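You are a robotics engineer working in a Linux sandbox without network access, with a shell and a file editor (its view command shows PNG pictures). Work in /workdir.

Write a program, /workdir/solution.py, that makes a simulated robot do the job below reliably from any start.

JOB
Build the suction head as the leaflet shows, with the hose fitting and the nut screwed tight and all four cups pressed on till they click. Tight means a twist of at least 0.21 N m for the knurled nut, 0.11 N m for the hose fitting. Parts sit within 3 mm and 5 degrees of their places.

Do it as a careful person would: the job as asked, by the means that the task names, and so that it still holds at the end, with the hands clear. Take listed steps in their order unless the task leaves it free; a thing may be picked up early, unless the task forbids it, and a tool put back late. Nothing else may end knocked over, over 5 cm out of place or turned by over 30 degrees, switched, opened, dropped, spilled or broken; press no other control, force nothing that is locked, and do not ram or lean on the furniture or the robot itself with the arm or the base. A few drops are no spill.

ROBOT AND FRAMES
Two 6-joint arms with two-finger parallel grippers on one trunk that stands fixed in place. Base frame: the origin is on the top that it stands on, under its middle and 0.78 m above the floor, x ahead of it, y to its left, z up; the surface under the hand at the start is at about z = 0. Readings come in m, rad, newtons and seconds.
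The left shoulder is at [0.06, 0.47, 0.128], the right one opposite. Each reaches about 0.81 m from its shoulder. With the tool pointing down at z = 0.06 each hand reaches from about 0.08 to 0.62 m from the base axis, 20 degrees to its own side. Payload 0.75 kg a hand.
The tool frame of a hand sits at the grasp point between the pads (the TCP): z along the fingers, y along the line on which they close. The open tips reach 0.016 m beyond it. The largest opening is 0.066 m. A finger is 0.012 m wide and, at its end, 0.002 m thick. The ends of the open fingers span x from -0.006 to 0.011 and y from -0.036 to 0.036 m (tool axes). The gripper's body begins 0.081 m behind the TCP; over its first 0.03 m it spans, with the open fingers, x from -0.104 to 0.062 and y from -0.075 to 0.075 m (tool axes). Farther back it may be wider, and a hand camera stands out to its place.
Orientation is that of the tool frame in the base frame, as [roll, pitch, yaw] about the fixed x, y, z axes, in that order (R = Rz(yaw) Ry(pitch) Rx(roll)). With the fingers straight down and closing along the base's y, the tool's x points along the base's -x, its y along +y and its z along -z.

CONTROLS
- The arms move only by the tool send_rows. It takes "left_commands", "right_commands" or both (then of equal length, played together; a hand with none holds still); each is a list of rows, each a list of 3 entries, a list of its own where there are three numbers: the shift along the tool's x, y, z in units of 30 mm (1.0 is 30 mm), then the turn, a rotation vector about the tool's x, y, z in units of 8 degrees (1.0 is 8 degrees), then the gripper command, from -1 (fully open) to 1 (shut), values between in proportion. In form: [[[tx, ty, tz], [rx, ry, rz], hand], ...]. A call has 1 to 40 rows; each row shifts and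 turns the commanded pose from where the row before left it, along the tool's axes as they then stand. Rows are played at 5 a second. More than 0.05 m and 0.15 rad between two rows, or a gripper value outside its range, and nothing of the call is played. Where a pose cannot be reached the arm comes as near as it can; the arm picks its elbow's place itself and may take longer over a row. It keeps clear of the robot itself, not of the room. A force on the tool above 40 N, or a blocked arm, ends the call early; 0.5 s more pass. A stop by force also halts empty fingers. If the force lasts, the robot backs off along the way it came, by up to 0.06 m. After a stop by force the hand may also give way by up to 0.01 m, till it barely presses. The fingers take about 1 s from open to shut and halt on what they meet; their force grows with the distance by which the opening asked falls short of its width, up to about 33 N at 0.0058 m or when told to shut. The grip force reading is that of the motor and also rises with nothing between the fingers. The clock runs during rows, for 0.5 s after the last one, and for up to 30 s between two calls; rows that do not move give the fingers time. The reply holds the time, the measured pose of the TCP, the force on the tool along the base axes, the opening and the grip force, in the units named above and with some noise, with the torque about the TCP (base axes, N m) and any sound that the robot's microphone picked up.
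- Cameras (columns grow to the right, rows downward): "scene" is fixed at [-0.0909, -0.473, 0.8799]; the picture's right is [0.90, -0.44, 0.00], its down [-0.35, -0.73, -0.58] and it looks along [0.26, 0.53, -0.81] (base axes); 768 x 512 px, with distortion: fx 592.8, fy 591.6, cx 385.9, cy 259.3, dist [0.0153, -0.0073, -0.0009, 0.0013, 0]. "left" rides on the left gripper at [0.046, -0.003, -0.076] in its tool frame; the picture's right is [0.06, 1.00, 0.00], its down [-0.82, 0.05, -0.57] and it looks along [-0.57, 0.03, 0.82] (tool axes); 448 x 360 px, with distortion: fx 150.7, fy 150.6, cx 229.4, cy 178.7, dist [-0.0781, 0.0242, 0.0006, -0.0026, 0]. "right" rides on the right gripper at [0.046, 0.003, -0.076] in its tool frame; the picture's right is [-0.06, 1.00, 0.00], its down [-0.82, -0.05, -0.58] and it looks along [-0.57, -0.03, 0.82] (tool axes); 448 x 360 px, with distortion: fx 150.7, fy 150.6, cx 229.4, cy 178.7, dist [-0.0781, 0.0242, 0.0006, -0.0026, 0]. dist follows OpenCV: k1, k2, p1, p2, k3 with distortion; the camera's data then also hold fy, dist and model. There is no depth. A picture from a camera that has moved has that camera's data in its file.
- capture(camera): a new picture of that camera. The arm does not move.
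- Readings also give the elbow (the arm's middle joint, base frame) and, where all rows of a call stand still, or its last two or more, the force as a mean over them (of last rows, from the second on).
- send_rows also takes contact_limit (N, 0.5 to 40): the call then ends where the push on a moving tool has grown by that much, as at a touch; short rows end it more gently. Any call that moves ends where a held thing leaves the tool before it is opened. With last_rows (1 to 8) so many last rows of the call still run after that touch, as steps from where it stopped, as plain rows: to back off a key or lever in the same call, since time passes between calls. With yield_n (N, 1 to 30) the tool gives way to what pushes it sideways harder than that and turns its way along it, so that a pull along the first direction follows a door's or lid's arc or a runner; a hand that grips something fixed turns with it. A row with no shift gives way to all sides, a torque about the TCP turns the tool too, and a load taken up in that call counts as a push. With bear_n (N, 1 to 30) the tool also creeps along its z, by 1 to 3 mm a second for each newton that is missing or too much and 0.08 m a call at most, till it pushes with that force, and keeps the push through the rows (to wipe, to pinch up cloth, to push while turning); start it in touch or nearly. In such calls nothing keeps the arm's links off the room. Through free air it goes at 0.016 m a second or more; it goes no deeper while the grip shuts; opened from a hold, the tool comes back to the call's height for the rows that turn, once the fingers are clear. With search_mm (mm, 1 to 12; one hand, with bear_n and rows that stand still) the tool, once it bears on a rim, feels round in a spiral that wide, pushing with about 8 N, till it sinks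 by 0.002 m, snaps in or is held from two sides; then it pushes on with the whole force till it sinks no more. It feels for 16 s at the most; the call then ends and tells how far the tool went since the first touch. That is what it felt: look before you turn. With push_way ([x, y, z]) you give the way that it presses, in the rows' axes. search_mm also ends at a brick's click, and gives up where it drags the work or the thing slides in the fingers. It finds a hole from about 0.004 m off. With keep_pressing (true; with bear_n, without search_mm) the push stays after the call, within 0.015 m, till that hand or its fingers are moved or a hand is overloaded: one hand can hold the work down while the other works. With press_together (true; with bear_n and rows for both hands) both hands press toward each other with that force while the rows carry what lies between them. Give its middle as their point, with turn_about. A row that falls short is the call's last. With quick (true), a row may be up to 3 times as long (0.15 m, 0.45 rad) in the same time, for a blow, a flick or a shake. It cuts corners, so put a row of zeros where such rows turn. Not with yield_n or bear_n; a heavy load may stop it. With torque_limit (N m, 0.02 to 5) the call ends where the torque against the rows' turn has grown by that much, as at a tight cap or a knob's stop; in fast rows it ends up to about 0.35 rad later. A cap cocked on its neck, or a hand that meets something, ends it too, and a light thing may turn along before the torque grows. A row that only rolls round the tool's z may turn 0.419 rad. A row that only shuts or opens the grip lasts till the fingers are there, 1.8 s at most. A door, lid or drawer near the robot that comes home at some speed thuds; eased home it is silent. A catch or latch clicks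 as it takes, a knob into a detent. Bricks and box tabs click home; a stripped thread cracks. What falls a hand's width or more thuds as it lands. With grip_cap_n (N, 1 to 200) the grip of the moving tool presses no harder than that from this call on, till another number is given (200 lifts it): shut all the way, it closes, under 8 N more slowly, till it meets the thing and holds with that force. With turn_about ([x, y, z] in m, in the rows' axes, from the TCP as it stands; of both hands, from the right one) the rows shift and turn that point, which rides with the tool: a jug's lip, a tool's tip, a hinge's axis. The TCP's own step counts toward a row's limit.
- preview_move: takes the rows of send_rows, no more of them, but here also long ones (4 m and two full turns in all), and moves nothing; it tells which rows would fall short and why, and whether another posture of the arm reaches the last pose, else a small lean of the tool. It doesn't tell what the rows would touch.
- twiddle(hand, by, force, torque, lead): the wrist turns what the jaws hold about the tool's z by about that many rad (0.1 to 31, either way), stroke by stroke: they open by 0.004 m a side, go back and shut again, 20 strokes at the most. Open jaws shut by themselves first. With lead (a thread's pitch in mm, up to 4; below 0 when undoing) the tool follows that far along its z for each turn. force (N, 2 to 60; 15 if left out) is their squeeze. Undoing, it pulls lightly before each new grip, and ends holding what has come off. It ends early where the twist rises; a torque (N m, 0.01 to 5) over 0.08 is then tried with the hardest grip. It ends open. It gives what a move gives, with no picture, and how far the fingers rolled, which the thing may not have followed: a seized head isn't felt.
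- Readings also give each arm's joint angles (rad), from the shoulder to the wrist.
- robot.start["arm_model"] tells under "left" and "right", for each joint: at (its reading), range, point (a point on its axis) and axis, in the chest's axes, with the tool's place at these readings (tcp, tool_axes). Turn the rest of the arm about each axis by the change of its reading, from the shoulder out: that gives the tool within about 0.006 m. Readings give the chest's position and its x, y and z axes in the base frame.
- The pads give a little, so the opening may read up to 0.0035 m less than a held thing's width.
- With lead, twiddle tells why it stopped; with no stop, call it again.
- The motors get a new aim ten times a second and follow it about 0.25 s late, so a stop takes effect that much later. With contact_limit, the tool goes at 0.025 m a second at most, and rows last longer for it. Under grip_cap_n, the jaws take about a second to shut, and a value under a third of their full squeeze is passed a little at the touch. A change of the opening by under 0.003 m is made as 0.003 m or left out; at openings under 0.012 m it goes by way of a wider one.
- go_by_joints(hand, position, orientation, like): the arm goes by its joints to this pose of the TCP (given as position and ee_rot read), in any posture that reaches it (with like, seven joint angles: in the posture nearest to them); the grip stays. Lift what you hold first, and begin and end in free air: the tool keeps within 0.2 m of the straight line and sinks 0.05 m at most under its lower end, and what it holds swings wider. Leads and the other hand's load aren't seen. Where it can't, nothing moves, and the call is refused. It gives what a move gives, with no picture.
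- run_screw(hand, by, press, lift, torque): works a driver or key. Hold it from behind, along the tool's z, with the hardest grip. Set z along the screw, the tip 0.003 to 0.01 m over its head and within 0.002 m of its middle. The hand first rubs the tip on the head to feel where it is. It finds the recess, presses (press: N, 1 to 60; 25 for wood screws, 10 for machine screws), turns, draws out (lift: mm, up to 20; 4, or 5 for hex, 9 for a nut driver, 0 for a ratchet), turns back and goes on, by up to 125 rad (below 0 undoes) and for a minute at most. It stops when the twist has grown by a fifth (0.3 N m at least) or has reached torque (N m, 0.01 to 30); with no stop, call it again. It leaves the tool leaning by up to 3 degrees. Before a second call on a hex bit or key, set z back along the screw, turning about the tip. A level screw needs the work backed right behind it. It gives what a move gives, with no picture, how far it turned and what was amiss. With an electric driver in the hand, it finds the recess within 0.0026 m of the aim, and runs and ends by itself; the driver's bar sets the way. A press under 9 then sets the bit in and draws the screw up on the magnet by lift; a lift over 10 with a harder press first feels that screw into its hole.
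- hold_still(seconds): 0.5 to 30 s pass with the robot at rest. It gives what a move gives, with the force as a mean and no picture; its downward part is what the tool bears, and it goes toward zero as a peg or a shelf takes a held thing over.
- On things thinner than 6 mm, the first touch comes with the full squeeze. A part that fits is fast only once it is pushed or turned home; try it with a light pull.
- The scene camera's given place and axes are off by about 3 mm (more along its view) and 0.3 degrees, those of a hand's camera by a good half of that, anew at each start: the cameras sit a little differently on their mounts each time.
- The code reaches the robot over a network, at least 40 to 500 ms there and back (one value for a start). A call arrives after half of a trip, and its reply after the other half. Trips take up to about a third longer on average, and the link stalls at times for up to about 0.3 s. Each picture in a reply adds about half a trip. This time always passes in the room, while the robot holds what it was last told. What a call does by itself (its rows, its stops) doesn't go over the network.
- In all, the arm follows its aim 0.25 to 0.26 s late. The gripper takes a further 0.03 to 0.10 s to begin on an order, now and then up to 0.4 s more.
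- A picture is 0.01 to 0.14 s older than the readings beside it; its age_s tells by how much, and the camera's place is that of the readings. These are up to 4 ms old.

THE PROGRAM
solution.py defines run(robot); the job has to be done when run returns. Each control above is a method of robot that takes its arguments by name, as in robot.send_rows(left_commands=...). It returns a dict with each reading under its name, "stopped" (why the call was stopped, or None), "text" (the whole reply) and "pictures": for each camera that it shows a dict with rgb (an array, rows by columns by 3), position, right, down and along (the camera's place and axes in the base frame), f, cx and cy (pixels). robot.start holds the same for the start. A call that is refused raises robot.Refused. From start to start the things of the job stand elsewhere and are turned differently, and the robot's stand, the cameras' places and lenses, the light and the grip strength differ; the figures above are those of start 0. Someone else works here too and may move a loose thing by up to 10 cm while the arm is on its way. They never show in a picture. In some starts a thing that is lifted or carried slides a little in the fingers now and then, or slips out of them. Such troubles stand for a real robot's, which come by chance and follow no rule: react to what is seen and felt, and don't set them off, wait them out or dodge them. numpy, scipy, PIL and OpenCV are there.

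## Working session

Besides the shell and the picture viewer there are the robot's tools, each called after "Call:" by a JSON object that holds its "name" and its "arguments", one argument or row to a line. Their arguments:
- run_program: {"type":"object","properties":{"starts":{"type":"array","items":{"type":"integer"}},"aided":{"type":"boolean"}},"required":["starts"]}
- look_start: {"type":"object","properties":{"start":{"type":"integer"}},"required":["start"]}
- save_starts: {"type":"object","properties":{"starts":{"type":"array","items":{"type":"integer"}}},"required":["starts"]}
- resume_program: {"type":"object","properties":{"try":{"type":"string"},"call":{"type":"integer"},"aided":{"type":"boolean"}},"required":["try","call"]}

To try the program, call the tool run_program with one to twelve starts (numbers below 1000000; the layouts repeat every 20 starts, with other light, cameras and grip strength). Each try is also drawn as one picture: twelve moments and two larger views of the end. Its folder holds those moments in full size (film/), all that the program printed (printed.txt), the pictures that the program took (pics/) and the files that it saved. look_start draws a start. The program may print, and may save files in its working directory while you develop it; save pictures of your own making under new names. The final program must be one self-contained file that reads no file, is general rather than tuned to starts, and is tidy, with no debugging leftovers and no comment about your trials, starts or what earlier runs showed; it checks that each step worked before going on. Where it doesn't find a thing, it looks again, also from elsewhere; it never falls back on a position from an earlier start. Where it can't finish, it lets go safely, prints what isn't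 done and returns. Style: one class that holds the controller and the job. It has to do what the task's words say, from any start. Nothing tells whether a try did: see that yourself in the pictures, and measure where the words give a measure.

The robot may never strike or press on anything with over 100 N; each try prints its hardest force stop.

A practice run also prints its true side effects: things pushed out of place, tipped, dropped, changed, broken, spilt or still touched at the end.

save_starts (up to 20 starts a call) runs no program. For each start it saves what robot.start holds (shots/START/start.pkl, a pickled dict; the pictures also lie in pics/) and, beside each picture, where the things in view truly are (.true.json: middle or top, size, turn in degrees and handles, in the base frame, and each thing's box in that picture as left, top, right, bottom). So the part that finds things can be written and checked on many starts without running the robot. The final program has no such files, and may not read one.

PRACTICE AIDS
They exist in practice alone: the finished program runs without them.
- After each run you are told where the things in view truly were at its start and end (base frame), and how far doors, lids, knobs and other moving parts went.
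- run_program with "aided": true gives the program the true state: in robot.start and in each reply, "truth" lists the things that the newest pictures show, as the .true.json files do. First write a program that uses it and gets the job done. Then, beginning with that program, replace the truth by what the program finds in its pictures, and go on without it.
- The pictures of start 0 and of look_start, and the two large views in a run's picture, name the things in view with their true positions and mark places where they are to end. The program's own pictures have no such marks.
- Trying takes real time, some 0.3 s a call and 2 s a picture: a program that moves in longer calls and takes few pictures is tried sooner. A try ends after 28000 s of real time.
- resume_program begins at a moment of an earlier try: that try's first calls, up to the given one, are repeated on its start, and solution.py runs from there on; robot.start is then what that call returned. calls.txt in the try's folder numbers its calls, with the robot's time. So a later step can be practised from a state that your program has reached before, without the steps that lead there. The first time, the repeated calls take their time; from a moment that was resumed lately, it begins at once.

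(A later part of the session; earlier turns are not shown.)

```bash
cd /workdir && ls && wc -l src/* && cat build.sh
```

```text
__pycache__
build.sh
c1.py
dev.py
ef.py
f1.py
f2.py
f3.py
f4.pkl
f4.py
f5.py
f6.py
job.py
k1.pkl
k1.py
k2.pkl
k2.py
k3.py
kin.py
m1.py
mont.py
pics
plot.py
runs
s1.py
s10.py
s2.py
s3.py
s4.py
s5.py
s6.py
s7.py
s8.py
s9.py
shots
solution.py
src
start0
t1.py
t10.py
t11.py
t2.py
t3.py
t4.py
t5.py
t6.py
t7.py
t8.py
t9.py
v
wrap.py
  379 src/a_head.py
  300 src/b_core.py
   82 src/c_find.py
  130 src/c_parts.py
  151 src/d_move.py
  109 src/e_look.py
   89 src/f_plan.py
 1240 total
#!/bin/bash
cd /workdir; cat src/*.py > job.py
```

```bash
cd /workdir && cat src/a_head.py src/b_core.py
```

```text
"""Builds the suction head of the leaflet with a two-armed robot.

One Kalman filter holds the errors of both arms, the camera mounts and the poses of all
things, and is updated by fitting the things' edges to each picture. A sampling planner picks
grasps that keep clear of the rest. Each step is checked by sight or by feel, and tried again
where it failed.
"""
from types import SimpleNamespace

import cv2
import numpy as np
from scipy.spatial import ConvexHull
from scipy.spatial.transform import Rotation

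MM, DEG = 1e-3, np.pi / 180
EX, EY, EZ = np.eye(3)
DOWN = np.diag([-1.0, 1.0, -1.0])
OPEN = 66 * MM


class Record(SimpleNamespace):
    __eq__, __ne__, __hash__ = object.__eq__, object.__ne__, object.__hash__


# ---------------------------------------------------------------- geometry

def rot(vector):
    return cv2.Rodrigues(np.asarray(vector, float))[0]


def rotvec(R):
    return Rotation.from_matrix(R).as_rotvec()


def pose(R=np.eye(3), p=(0, 0, 0)):
    T = np.eye(4)
    T[:3, :3], T[:3, 3] = R, p
    return T


def inv(T):
    return pose(T[:3, :3].T, -T[:3, :3].T @ T[:3, 3])


def apply(T, points):
    return points @ np.swapaxes(T[..., :3, :3], -1, -2) + (T[..., None, :3, 3] if T.ndim > 2 else T[:3, 3])


def shifted(T, offset):
    return pose(T[:3, :3], T[:3, 3] + offset)


def moved(T, step):
    """T turned about its own origin and shifted, by a rotation vector and an offset."""
    return pose(rot(step[:3]) @ T[:3, :3], T[:3, 3] + step[3:])


def step_to(goal, T):
    return np.r_[rotvec(goal[:3, :3] @ T[:3, :3].T), goal[:3, 3] - T[:3, 3]]


def norm(v):
    return np.linalg.norm(v, axis=-1)


def unit(v):
    return v / (norm(v)[..., None] + 1e-12)


def angle(a, b):
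    return np.arccos(np.clip(unit(a) @ unit(b), -1, 1))


def swing(a, b):
    """The shortest rotation that takes direction a to direction b."""
    return rot(unit(np.cross(a, b)) * angle(a, b))


def skew(v):
    return np.array([[0, -v[2], v[1]], [v[2], 0, -v[0]], [-v[1], v[0], 0]])


def spread(turn, shift):
    """Standard deviations of a pose from degrees and millimetres, each one number or three."""
    return np.r_[np.ones(3) * turn * DEG, np.ones(3) * shift * MM]


def turns(axis, angles):
    """Rotation matrices about the y (1) or z (2) axis."""
    R = np.zeros(np.shape(angles) + (3, 3))
    i, j = (axis + 1) % 3, (axis + 2) % 3
    R[..., axis, axis] = 1
    R[..., i, i] = R[..., j, j] = np.cos(angles)
    R[..., j, i], R[..., i, j] = np.sin(angles), -np.sin(angles)
    return R


# ---------------------------------------------------------------- shapes (given in mm)

def convex(points):
    points = np.array(points, float) * MM
    planes = np.unique(ConvexHull(points).equations.round(7), axis=0)
    return Record(points=points, planes=planes)


def slab(xs, ys, zs):
    return convex([(x, y, z) for x in xs for y in ys for z in zs])


def drum(r0, z0, r1, z1, x=0, sides=20):
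    a = (np.arange(sides) + 0.5) * 2 * np.pi / sides
    return convex(np.vstack([np.c_[x + r * np.cos(a), r * np.sin(a), z + 0 * a] for r, z in ((r0, z0), (r1, z1))]))


def line(a, b, count):
    """Edge samples: rows of a point and a tangent."""
    a, b = np.array(a) * MM, np.array(b) * MM
    return np.c_[np.linspace(a, b, 2 * count + 1)[1::2], np.tile(unit(b - a), (count, 1))]


def ring(x, y, z, r, count=14):
    a = np.arange(count) * 2 * np.pi / count
    return np.c_[np.c_[x + r * np.cos(a), y + r * np.sin(a), z + 0 * a] * MM, -np.sin(a), np.cos(a), 0 * a]


def rim(xs, ys, zs, pitch):
    """The top edges of a slab; the last column is the height of the side below them."""
    corners = [(xs[0], ys[0]), (xs[1], ys[0]), (xs[1], ys[1]), (xs[0], ys[1])]
    rows = np.vstack([line((*a, zs[1]), (*b, zs[1]), int(norm(np.subtract(a, b)) / pitch))
                      for a, b in zip(corners, corners[1:] + corners[:1])])
    return np.c_[rows, np.full(len(rows), (zs[1] - zs[0]) * MM)]


def shape(pieces, edges=(), **more):
    points = np.vstack([piece.points for piece in pieces])
    edges = np.vstack([np.pad(e, ((0, 0), (0, 7 - e.shape[1]))) for e in edges] + [np.zeros((0, 7))])
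    skin = np.vstack([points[::1 + len(points) // 100], (edges[:, :3] - edges[:, 6:] * EZ)[edges[:, 6] > 0][::4]])
    return Record(pieces=pieces, edges=edges, skin=skin, low=points.min(0), high=points.max(0), **more)


def turned(profile, pieces=(), edges=(), coloured=slice(None), **more):
    """A round part from (radius, height, radius, height) sections; rests are the tilts at which it can lie."""
    drums = [drum(*section) for section in profile]
    rings = [ring(0, 0, z, r, int(2.5 * r)) for r, z in np.unique(np.reshape(profile, (-1, 2)), axis=0)]
    return shape(drums + list(pieces), rings + list(edges), profile=np.array(profile, float),
                 coloured=shape(drums[coloured] or drums), tinted=len(drums[coloured]) > 0, **more)


def ridges(prism):
    """The edges of an upright prism."""
    low, high = np.split(prism.points / MM, 2)
    return [line(a, b, 5) for starts, ends in ((low, np.roll(low, 1, 0)), (high, np.roll(high, 1, 0)), (low, high))
            for a, b in zip(starts, ends)]


BORES, PORT = (-84, -44, 44, 84), 122
BOARD = (-130, 130), (-330, 330), (0, 6)
RACK = (-84, -56), (125, 291), (6, 23)
BLOCK = (-108, 138), (-28, 28), (-32, 0)
GASKET = (-102, 102), (-23, 23), (0, 3)
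PLATE = (-102, 102), (-22, 22), (0, 8)
RAILS = [slab((43, 107), (y - 3, y + 3), (6, 14)) for y in (-188, -62, 62, 188)]
HEXAGON = drum(12.7, 7, 12.7, 21.7, sides=6)
SHAPES = dict(
    board=shape([slab(*BOARD[:2], (-12, 6)), slab(*RACK)] + RAILS,
                [rim(*BOARD, 8), rim(*RACK, 5)] + [ring(-70, 208 + y, 23, 6.1) for y in (-67.5, -22.5, 22.5, 67.5)]),
    block=shape([slab(*BLOCK), drum(4, 0, 4, 29, sides=8), drum(2.5, 0, 2.5, 7, -22, 8), drum(2.5, 0, 2.5, 7, 22, 8)],
                [rim(*BLOCK, 4)] + [ring(x, 0, 0, 6.3) for x in BORES + (PORT,)]),
    gasket=shape([slab(*GASKET)], [rim(*GASKET, 4)] + [ring(x, 0, 3, 6.2) for x in BORES]),
    plate=shape([slab(*PLATE)], [rim(*PLATE, 4)] + [ring(x, 0, 8, 5.4) for x in BORES + (0,)]),
    stem=turned([(5.8, 0, 5.8, 16), (9.3, 16, 9.3, 21), (4.9, 21, 4.9, 46), (3.7, 46, 3.7, 56)], rests=(0, 92)),
    cup=turned([(8.7, 0, 8.7, 11), (8.7, 11, 13.2, 15), (13.2, 15, 10.2, 18.5), (10.2, 18.5, 15, 26)], rests=(0, 73, 180)),
    nut=turned([(14.7, 0, 14.7, 20)], [], [ring(0, 0, z, 4, 12) for z in (0, 20)], slice(0), rests=(0, 24, 90)),
    fitting=turned([(5.6, 0, 5.6, 7), (8, 22, 8, 30), (9, 30, 9, 33)], [HEXAGON], ridges(HEXAGON), slice(2, 3),
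                   rests=(0, 55, 90, 180)),
    # What stands behind the board (the leaflet on its stand, and stock), in the board's frame.
    backdrop=shape([convex([(x, y, z) for x, z in ((132, 0), (335, 0), (335, 270), (264, 270)) for y in (-25, 425)]),
                    slab((185, 265), (-115, -15), (0, 70)), slab((250, 450), (-520, -200), (0, 115))]),
    trunk=shape([drum(58, 0, 58, 60, sides=12), drum(24, 60, 24, 420, sides=12)]),
    foot=shape([drum(105, 0, 105, 12, sides=12), drum(70, 12, 70, 170, sides=12)]))

# One finger with the jaws shut, and the gripper's body, in the tool frame.
FINGER = [[(9.8, 0, 16.3), (0, 0, 15.6), (9.8, 2, 16.3), (0, 2, 15.6), (19.5, 26, -36.5), (21, 5.3, -38),
           (-25.4, 6.9, -53.4), (-20, 26, -50)],
          [(x, y, z) for x in (-19, 24) for y, z in ((6, -39), (31, -38), (36, -50), (36, -76), (8, -76))]]
FINGER_EDGES = [((9.75, 0.06, 16.41), (0.03, -0.25, 15.38), 4), ((-1.2, 0.1, 11.9), (-22.9, 6.1, -46.5), 20),
                ((10.2, 1.4, 13.8), (14.6, 13, -10.1), 14)]
BODY = (-104, 62), (-75, 75), (-135, -81)
WRIST = shape([slab(*BODY), slab((-35, 35), (-35, 35), (-230, -135))])


def jaws(gap):
    """The two fingers at an opening."""
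    def side(points, sign):
        return (np.array(points) + [0, gap / MM / 2, 0]) * [1, sign, 1]
    return shape([convex(side(piece, s)) for piece in FINGER for s in (-1, 1)],
                 [line(side(a, s), side(b, s), n) for a, b, n in FINGER_EDGES for s in (-1, 1)])


def hand_points(gap):
    """Points on the fingers and on the gripper's body, for checks of clearance."""
    wedge, root = np.array(FINGER[0], float), np.array(FINGER[1], float)
    ribs = [np.linspace(wedge[a], wedge[b], 7) for a, b in ((0, 5), (1, 6), (2, 4), (3, 7))]
    finger = np.vstack(ribs + [(ribs[0] + ribs[1]) / 2, (ribs[2] + ribs[3]) / 2, root]) + [0, gap / MM / 2, 0]
    body = [(x, y, z) for x in np.linspace(*BODY[0], 7) for y in np.linspace(*BODY[1], 7) for z in BODY[2]
            if z == BODY[2][1] or x in BODY[0] or y in BODY[1]]
    return np.vstack([finger, finger * [1, -1, 1], body]) * MM


def distance(form, points, reach=30 * MM):
    """Distance of points from a shape; beyond reach it is only a lower bound."""
    result = np.maximum(form.low - points, points - form.high).max(-1)
    near = result < reach
    if near.any():
        close = points[near]
        result[near] = np.min([(close @ p.planes[:, :3].T + p.planes[:, 3]).max(1) for p in form.pieces], 0)
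    return result


def hides(form, eye, points, margin):
    """Which points the shape, grown by a margin, hides from the eye."""
    hidden = np.zeros(len(points), bool)
    rays = points - eye
    middle = (form.low + form.high) / 2 - eye
    near = norm(np.cross(unit(rays), middle)) < norm(form.high - form.low) / 2 + 2 * MM
    for piece in form.pieces if near.any() else ():
        slope = rays[near] @ piece.planes[:, :3].T + 1e-12
        t = (margin - piece.planes[:, 3] - piece.planes[:, :3] @ eye) / slope
        enter, leave = np.where(slope < 0, t, 0).max(1), np.where(slope > 0, t, 9).min(1)
        hidden[near] |= (enter < leave) & (enter < 1 - (2.5 * abs(margin) + MM) / norm(rays[near]))
    return hidden


def outline(form, eye):
    """The edges of a round part that an eye sees: points, normals across the view, and on which side its colour is."""
    side = unit(np.cross(EZ, eye))
    flanks = [line(s * r0 * side + z0 * EZ, s * r1 * side + z1 * EZ, int(np.ceil((z1 - z0) / 2.5)))
              for r0, z0, r1, z1 in form.profile for s in (-1, 1)]
    edges = np.vstack([form.edges[:, :6]] + flanks)
    edges = edges[~hides(form, eye, edges[:, :3], -0.15 * MM)]
    points, normals = edges[:, :3], np.cross(edges[:, 3:], unit(edges[:, :3] - eye))
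    beside = np.vstack([points + s * 0.7 * MM * unit(normals) for s in (-1, 1)])
    inner, outer = np.split(hides(form.coloured, eye, 3 * beside - 2 * eye, 0) * form.tinted, 2)
    return points, normals, inner.astype(float) - outer


# ---------------------------------------------------------------- pictures

def project(lens, points):
    depth = np.maximum(points[..., 2], 2 * MM)
    x, y = np.clip(points[..., 0] / depth, -4, 4), np.clip(points[..., 1] / depth, -4, 4)
    k1, k2, p1, p2, k3 = lens.dist
    r2 = x * x + y * y
    gain = 1 + r2 * (k1 + r2 * (k2 + r2 * k3))
    return np.stack([lens.fx * (x * gain + 2 * p1 * x * y + p2 * (r2 + 2 * x * x)) + lens.cx,
                     lens.fy * (y * gain + p1 * (r2 + 2 * y * y) + 2 * p2 * x * y) + lens.cy], -1)


def sight_lines(lens, pixels):
    K = np.array([[lens.fx, 0, lens.cx], [0, lens.fy, lens.cy], [0, 0, 1]])
    flat = cv2.undistortPoints(np.array(pixels, float).reshape(-1, 1, 2), K, lens.dist)[:, 0]
    return np.c_[flat, np.ones(len(flat))]


def sample(image, pixels, how=cv2.INTER_LINEAR):
    """The image at a two-dimensional array of pixel positions; zero outside."""
    return cv2.remap(image, pixels.astype(np.float32), None, how)


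def within(mask, pixels):
    return sample(mask.view(np.uint8), pixels[None], cv2.INTER_NEAREST)[0] > 0 if len(pixels) else np.zeros(0, bool)


def silhouette(view, hulls, grow=0):
    """The mask of convex bodies, each given by its corners in the camera's frame."""
    mask = np.zeros(view.image.shape[:2], np.uint8)
    for points in hulls:
        if points[:, 2].min() > 5 * MM:
            corners = np.round(project(view.lens, points) * 8).astype(np.int32)
            cv2.fillConvexPoly(mask, cv2.convexHull(corners), 1, shift=3)
    return cv2.dilate(mask, np.ones((2 * grow + 1,) * 2)) > 0


def blur(image, sigma):
    return cv2.GaussianBlur(image, (0, 0), sigma)


def ramp(value, zero, one):
    return np.clip((value - zero) / (one - zero), 0, 1)


def edge_maps(image):
    """How clearly each pixel is an edge across each of eight directions."""
    smooth = blur(np.sqrt(image + 0.01), 0.8).reshape(*image.shape[:2], -1)
    gx, gy = (cv2.Sobel(smooth, -1, a, 1 - a).reshape(smooth.shape) / 8 for a in (1, 0))
    xx, xy, yy = (np.einsum('ijk,ijk->ij', a, b) for a, b in ((gx, gx), (gx, gy), (gy, gy)))
    power = xx + yy + 1e-9
    maps = []
    for a in np.arange(8) * np.pi / 8:
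        c, s = np.float32(np.cos(a)), np.float32(np.sin(a))
        share = np.square((xx * c * c + 2 * xy * c * s + yy * s * s) / power)
        maps.append(share * share * power / (power + np.float32(0.025 ** 2)))
    return maps


def edge_field(image, colour):
    """For each pixel: the doubled direction of its edge, whatever the contrast, and the fall of a colour."""
    smooth = np.log(blur(image, 0.7) + 0.05)
    gx, gy = (cv2.Sobel(smooth, -1, a, 1 - a) / 8 for a in (1, 0))
    xx, xy, yy = ((a * b).sum(2) for a, b in ((gx, gx), (gx, gy), (gy, gy)))
    level = cv2.dilate(xx + yy, np.ones((3, 3))) + np.float32(0.05 ** 2)
    return np.dstack([(xx - yy) / level, 2 * xy / level] + [cv2.Sobel(colour, -1, a, 1 - a) / -3 for a in (1, 0)])


def nearest_edges(image, pixels, normals, reach):
    """Offset and strength of the best edge along each normal, within reach pixels."""
    steps = np.arange(-reach - 1, reach + 1.01, 0.5)
    along = pixels[:, None] + steps[None, :, None] * normals[:, None]
    sideways = (normals[:, ::-1] * [1, -1])[:, None]
    profile = sum(sample(image, along + k * sideways, cv2.INTER_CUBIC) for k in (-0.8, 0, 0.8)) / 3
    change = profile[:, :-2] - profile[:, 2:]
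    slope = norm(change)
    middle = slope[:, 1:-1]
    merit = ((middle >= slope[:, :-2]) & (middle > slope[:, 2:])) * middle / (middle + 0.04)
    merit = merit * np.exp(-0.5 * (steps[2:-2] / reach) ** 2)
    best, rows = merit.argmax(1) + 1, np.arange(len(pixels))
    before, peak, after = (slope[rows, best + k] for k in (-1, 0, 1))
    found = merit.max(1) > 0
    offset = steps[best + 1] + 0.25 * (before - after) / np.minimum(before - 2 * peak + after, -1e-9)
    return np.where(found, offset, 0), peak * found


# ---------------------------------------------------------------- arm kinematics

def forward(arm, q):
    """Tool pose, joint axes and points on them, for joint angles (also for many at once)."""
    R1 = turns(2, q[..., 0])
    R3 = R1 @ turns(1, q[..., 1] + q[..., 2])
    R4 = R3 @ turns(2, q[..., 3])
    R = R4 @ turns(1, q[..., 4]) @ turns(2, q[..., 5])
    elbow = arm.shoulder + (R1 @ turns(1, q[..., 1] + arm.bend))[..., 2] * arm.lengths[0]
    wrist = elbow + R3[..., 2] * arm.lengths[1]
    T = np.zeros(q.shape[:-1] + (4, 4))
< truncated lines 344-412 >
...ood, kind):
    """For each pixel, from 0 to 1, how much its colour is that of a kind of thing."""
    return LIKENESS[kind](*np.moveaxis(tint(image) - wood, 2, 0)).astype(np.float32)


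class SuctionHeadJob:
    """The controller and the job. A step that fails raises RuntimeError and is tried again."""

    def __init__(self, robot):
        self.robot = robot
        self.x, self.P = np.zeros(0), np.zeros((0, 0))
        self.things = []
        self.arms = [self.make_arm(name) for name in ('left', 'right')]
        self.scene = self.make_camera('scene', None, np.eye(4), spread(0.35, 3.5))
        self.add('trunk', None, np.eye(4))
        for arm in self.arms:
            self.add('foot', None, pose(p=arm.shoulder * [1, 1, 0]))
        self.up = EZ
        self.board_top = BOARD[2][1] * MM
        self.slabs = [self.add(kind, None, pose(p=-EZ), np.zeros(6)) for kind in ('board', 'block', 'gasket', 'plate')]
        self.board, self.block, self.gasket, self.plate = self.slabs
        self.backdrop = self.add('backdrop', self.board, np.eye(4))
        self.parts = [self.add(kind, None, pose(p=-EZ)) for kind in ['fitting', 'nut'] + 4 * ['stem', 'cup']]
        self.fitting, self.nut = self.parts[:2]
        self.read(robot.start)

    # ------------------------------------------------------------ the model of the room

    def new_states(self, sigma):
        start = len(self.x)
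        self.x, self.P = np.r_[self.x, 0 * sigma], np.pad(self.P, (0, len(sigma)))
        self.P[start:, start:] = np.diag(sigma ** 2)
        return slice(start, len(self.x))

    def make_arm(self, name):
        start = self.robot.start
        model, real = start['arm_model'][name], [0, 1, 3, 4, 5, 6]
        points, axes, at = (np.array(model[key])[real] for key in ('point', 'axis', 'at'))
        upper, fore, hand = points[2] - points[1], points[4] - points[2], model['tcp'] - points[4]
        signs = np.sign([axes[0, 2], 1, 1, axes[3] @ fore, 1, axes[5] @ hand])
        arm = Record(kind='arm', name=name, parent=None, signs=signs, shoulder=points[1] + start['chest position'],
                     lengths=norm(np.array([upper, fore, hand])), q=at * signs,
                     bend=np.arctan2(upper @ np.cross(axes[1], EZ), upper[2]) - at[1],
                     limits=np.sort(np.array(model['range'])[real] * signs[:, None]),
                     errors=self.new_states(ARM_ERRORS), slot=self.new_states(ARM_DRIFT),
                     synced=False, offset=np.zeros(6), gap=OPEN, asked=OPEN, held=None)
        arm.base = arm.command = self.tool_reading(start, name)
        arm.camera = self.make_camera(name, arm, inv(arm.base), spread(0.25, 1.8))
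        arm.fingers = Record(kind='fingers', parent=arm, base=np.eye(4), slot=None, shape=jaws(OPEN))
        return arm

    def make_camera(self, name, parent, to_parent, sigma):
        picture = self.robot.start['pictures'][name]
        R = Rotation.from_matrix(np.array([picture[key] for key in ('right', 'down', 'along')]).T).as_matrix()
        lens = Record(fx=picture['f'], fy=picture['fy'], cx=picture['cx'], cy=picture['cy'],
                      dist=np.array(picture['dist'], float))
        return Record(kind='camera', name=name, parent=parent, base=to_parent @ pose(R, picture['position']),
                      slot=self.new_states(sigma), lens=lens, wood=WOOD, checks=0)

    def add(self, kind, parent, base, sigma=None):
        """A new thing, at a pose in its parent's frame; without sigma it is fixed there."""
        thing = Record(kind=kind, shape=SHAPES[kind], parent=parent, base=base, lost=base[2, 3] < 0,
                       slot=None if sigma is None else self.new_states(sigma))
        self.things.append(thing)
        return thing

    def put(self, thing, parent, base, sigma):
        """Forgets where a thing was, and gives it a pose in its parent's frame."""
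        thing.parent, thing.base, thing.lost = parent, base, False
        self.x[thing.slot] = self.P[thing.slot] = self.P[:, thing.slot] = 0
        self.loosen(thing, sigma)

    def loosen(self, thing, sigma):
        self.P[thing.slot, thing.slot] += np.diag(sigma ** 2)

    def hand_over(self, thing, parent, sigma=spread(0.5, 0.7)):
        """From now on the thing moves with another parent; what is known of its pose is kept."""
        (T, G), (above, G_above) = self.frame(thing), self.frame(parent)
        thing.parent, thing.base = parent, inv(above) @ T
        if thing.slot is not None:
            F = np.eye(len(self.x))
            F[thing.slot] = np.linalg.solve(self.twists(above[:3, :3], T[:3, 3]), G - G_above)
            self.P, self.x[thing.slot] = F @ self.P @ F.T, 0
            self.loosen(thing, sigma)

    @staticmethod
    def twists(R, origin):
        return np.block([[R, np.zeros((3, 3))], [skew(origin) @ R, R]])

    def true_tool(self, arm, q, reading):
        dq = joint_errors(arm, q) @ self.x[arm.errors]
        return moved(forward(arm, q + dq)[0] @ inv(forward(arm, q)[0]) @ reading, self.x[arm.slot])

    def where(self, node):
        if node is None:
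            return np.eye(4)
        if node.kind == 'arm':
            return self.true_tool(node, node.q, node.base)
        return self.where(node.parent) @ (node.base if node.slot is None else moved(node.base, self.x[node.slot]))

    def frame(self, node):
        """A node's pose in the base frame, and the twist by which each state moves it."""
        if node is None:
            return np.eye(4), np.zeros((6, len(self.x)))
        above, G = self.frame(node.parent)
        if node.kind == 'arm':
            T, (_, axes, points) = self.where(node), forward(node, node.q)
            G[:, node.errors] = np.c_[axes, np.cross(points, axes)].T @ joint_errors(node, node.q)
        else:
            T = above @ (node.base if node.slot is None else moved(node.base, self.x[node.slot]))
        if node.slot is not None:
            G[:, node.slot] = self.twists(above[:3, :3], T[:3, 3])
        return T, G

    def between(self, a, b):
        """The pose of b in the frame of a."""
        return inv(self.where(a)) @ self.where(b)

    @staticmethod
    def tool_reading(reply, name):
        return pose(Rotation.from_euler('xyz', reply[name + '_ee_rot']).as_matrix(), reply[name + '_position'])

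    def read(self, reply):
        """Takes over the readings. What the model of an arm leaves unexplained fades as the arm moves."""
        for arm in self.arms:
            reading = self.tool_reading(reply, arm.name)
            step = step_to(reading, arm.base)
            keep = np.exp(-norm(step[:3]) / 1.0 - norm(step[3:]) / 0.25)
            self.x[arm.slot] *= keep
            self.P[arm.slot] *= keep
            self.P[:, arm.slot] *= keep
            self.loosen(arm, ARM_DRIFT * np.sqrt(1 - keep ** 2))
            arm.base, arm.q = reading, np.delete(reply[arm.name + '_joint angles'], 2) * arm.signs
            exact = inverse(arm, reading)
            if abs(exact - arm.q).max() < 0.02:
                arm.q = exact
            if reply[arm.name + '_finger_gap'] != arm.gap:
                arm.gap = reply[arm.name + '_finger_gap']
                arm.fingers.shape = jaws(arm.gap)
        return reply

    # ------------------------------------------------------------ fitting the model to pictures

    def snap(self, camera):
        rgb = self.robot.capture(camera=camera.name)['pictures'][camera.name]['rgb']
        return self.make_view(camera, rgb)

    def make_view(self, camera, rgb):
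        """A picture, with masks of what is free of the arms, and clear of the fingers too."""
        view = Record(camera=camera, lens=camera.lens, image=rgb.astype(np.float32) / 255, maps={}, wood=None,
                      free=np.zeros(rgb.shape[:2], bool))
        view.free[5:-5 if camera.parent is None else -30, 5:-5] = True
        back = inv(self.where(camera))
        for arm in self.arms:
            if arm is not camera.parent:
                _, _, joints = forward(arm, arm.q)
                cube = slab(*[(-36, 36)] * 3).points
                hulls = [np.vstack([cube + a, cube + b]) for a, b in zip(joints[1:3], joints[2:4])]
                hulls += [apply(self.where(arm), piece.points) for piece in arm.fingers.shape.pieces + WRIST.pieces]
                view.free &= ~silhouette(view, [apply(back, points) for points in hulls], 2)
        view.clear = view.free
        if camera.parent is not None:
            to_camera = self.between(camera, camera.parent)
            fingers = [apply(to_camera, piece.points) for piece in camera.parent.fingers.shape.pieces]
            view.clear = view.free & ~silhouette(view, fingers, 2)
        return view

    def visible(self, view, thing, points):
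        """Which of a thing's points (in the base frame) the camera sees."""
        C = self.where(view.camera)
        local = apply(inv(C), points)
        seen = within(view.clear, project(view.lens, local)) & (local[:, 2] > 15 * MM)
        for other in self.things:
            if seen.any() and other is not thing:
                back = inv(self.where(other))
                seen[seen] = ~hides(other.shape, apply(back, C[:3, 3]), apply(back, points[seen]), 0.4 * MM)
        return seen

    def edges_of(self, view, thing):
        """The edges that a thing should show: points and tangents in its own frame."""
        T, edges = self.where(thing), thing.shape.edges
        to_camera = inv(self.where(view.camera)) @ T
        eye = inv(to_camera)[:3, 3]
        top = project(view.lens, apply(to_camera, edges[:, :3]))
        below = project(view.lens, apply(to_camera, edges[:, :3] - edges[:, 6:] * EZ))
        ahead = project(view.lens, apply(to_camera, edges[:, :3] + 0.1 * MM * edges[:, 3:6]))
        side = abs(((below - top) * unit(ahead - top)[:, ::-1] * [1, -1]).sum(1))
        facing = (np.cross(edges[:, 3:6], EZ) * (eye - edges[:, :3])).sum(1) > 0
        edges = edges[~(facing & (side > 0.6) & (side < 3.5)), :6]
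        if thing.kind != 'fingers':
            edges = edges[~hides(thing.shape, eye, edges[:, :3], -0.2 * MM)]
        return edges[self.visible(view, thing, apply(T, edges[:, :3]))]

    def linearise(self, view, thing, edges):
        """Pixels and normals of edges, their motion by a twist of the thing, and that twist by the states."""
        (C, G_camera), (T, G) = self.frame(view.camera), self.frame(thing)
        points, tangents = apply(T, edges[:, :3]), edges[:, 3:6] @ T[:3, :3].T
        pixels = project(view.lens, apply(inv(C), points))
        by_shift = np.stack([project(view.lens, apply(inv(C), points + 1e-5 * e)) - pixels for e in np.eye(3)], -1) / 1e-5
        normals = unit(np.einsum('nij,nj->ni', by_shift, tangents))[:, ::-1] * [1, -1]
        flow = np.concatenate([np.cross((points - T[:3, 3])[:, None], by_shift), by_shift], -1)
        return pixels, normals, flow, np.linalg.solve(self.twists(np.eye(3), T[:3, 3]), G - G_camera)

    def close_in(self, view, models, S):
        """Searches at random for the twists that put the edges near edges of the picture."""
        if 'edges' not in view.maps:
            view.maps['edges'] = edge_maps(view.image)
        flow = np.vstack([np.pad(m[2], ((0, 0), (0, 0), (6 * k, len(S) - 6 * k - 6))) for k, m in enumerate(models)])
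        pixels, normals = (np.vstack([m[k] for m in models]) for k in (0, 1))
        some = slice(None, None, 1 + len(pixels) // 250)
        values, vectors = np.linalg.eigh(S)
        root = vectors * np.sqrt(np.maximum(values, 0))
        flow, pixels, normals = flow[some] @ root, pixels[some], normals[some]
        modes = np.linalg.svd(np.einsum('ni,nij->nj', normals, flow), full_matrices=False)[2][:8]
        flow = (flow @ modes.T).astype(np.float32)
        band = np.round(np.arctan2(normals[:, 1], normals[:, 0]) * 8 / np.pi).astype(int) % 8
        height, width = view.free.shape
        chance = np.random.default_rng(0)
        mean, cover = np.zeros(len(modes)), np.eye(len(modes))
        for sigma, count in ((4, 2000), (4, 600), (2.5, 600), (2.5, 400), (1.3, 400), (1.3, 400), (1.3, 300)):
            if sigma not in view.maps:
                view.maps[sigma] = np.vstack([blur(m * view.clear, sigma) for m in view.maps['edges']])
            tries = chance.multivariate_normal(mean, cover, count).astype(np.float32)
            at = np.clip(pixels + np.moveaxis(flow @ tries.T, 2, 0), 0, [width - 1, height - 1])
            at[..., 1] += band * height
            merit = sample(view.maps[sigma], at, cv2.INTER_NEAREST).mean(1) - 0.002 * (tries ** 2).sum(1)
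            best = tries[np.argsort(-merit)[:30]]
            mean, cover = best[:8].mean(0), 1.2 * np.cov(best.T) + 0.02 ** 2 * np.eye(len(modes))
        return root @ modes.T @ mean

    def fit(self, view, things, commit=True):
        """Fits things to a picture. Gives, for each, the number of edge points in view and the share that match."""
        start = self.x.copy()
        scores = [(0, 0.0)] * len(things)
        for reach in (None, 3.5, 2.5, 2, 1.5, 1.5):
            if reach in (None, 3.5, 2):
                edges = [self.edges_of(view, thing) for thing in things]
                shown = [k for k in range(len(things)) if len(edges[k]) >= 8]
                if not shown:
                    self.x = start
                    return scores
            models = [self.linearise(view, things[k], edges[k]) for k in shown]
            Z = np.vstack([m[3] for m in models])
            S = Z @ self.P @ Z.T + np.diag(np.tile(spread(0.06, 0.12), len(shown)) ** 2)
            J = np.vstack([np.pad(np.einsum('ni,nij->nj', m[1], m[2]), ((0, 0), (6 * k, len(S) - 6 * k - 6)))
                           for k, m in enumerate(models)])
            if reach is None:
                if np.percentile(np.einsum('ni,ij,nj->n', J, S, J), 70) > 1.5 ** 2:
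                    self.x = start + self.P @ Z.T @ np.linalg.solve(S, self.close_in(view, models, S))
                continue
            offset, strength = np.hstack([nearest_edges(view.image, m[0], m[1], reach) for m in models])
            y = Z @ (self.x - start)
            target = offset + J @ y
            for _ in range(4):
                weight = ramp(strength, 0.012, 0.05) / (1 + ((target - J @ y) * 4 / reach) ** 2) ** 2 / 0.4 ** 2
                A = J.T @ (weight[:, None] * J)
                pull = np.linalg.solve(np.eye(len(S)) + A @ S, J.T @ (weight * target))
                y = S @ pull
            self.x = start + self.P @ Z.T @ pull
        matched = np.split(ramp(strength, 0.012, 0.05) * (abs(target - J @ y) < 0.6),
                           np.cumsum([len(m[0]) for m in models])[:-1])
        for k, match in zip(shown, matched):
            scores[k] = (len(match), float(match.mean()))
        if commit:
            gain = self.P @ Z.T
            self.P = self.P - gain @ np.linalg.solve(np.eye(len(S)) + A @ S, A) @ gain.T
            self.P = (self.P + self.P.T) / 2
        return scores
```

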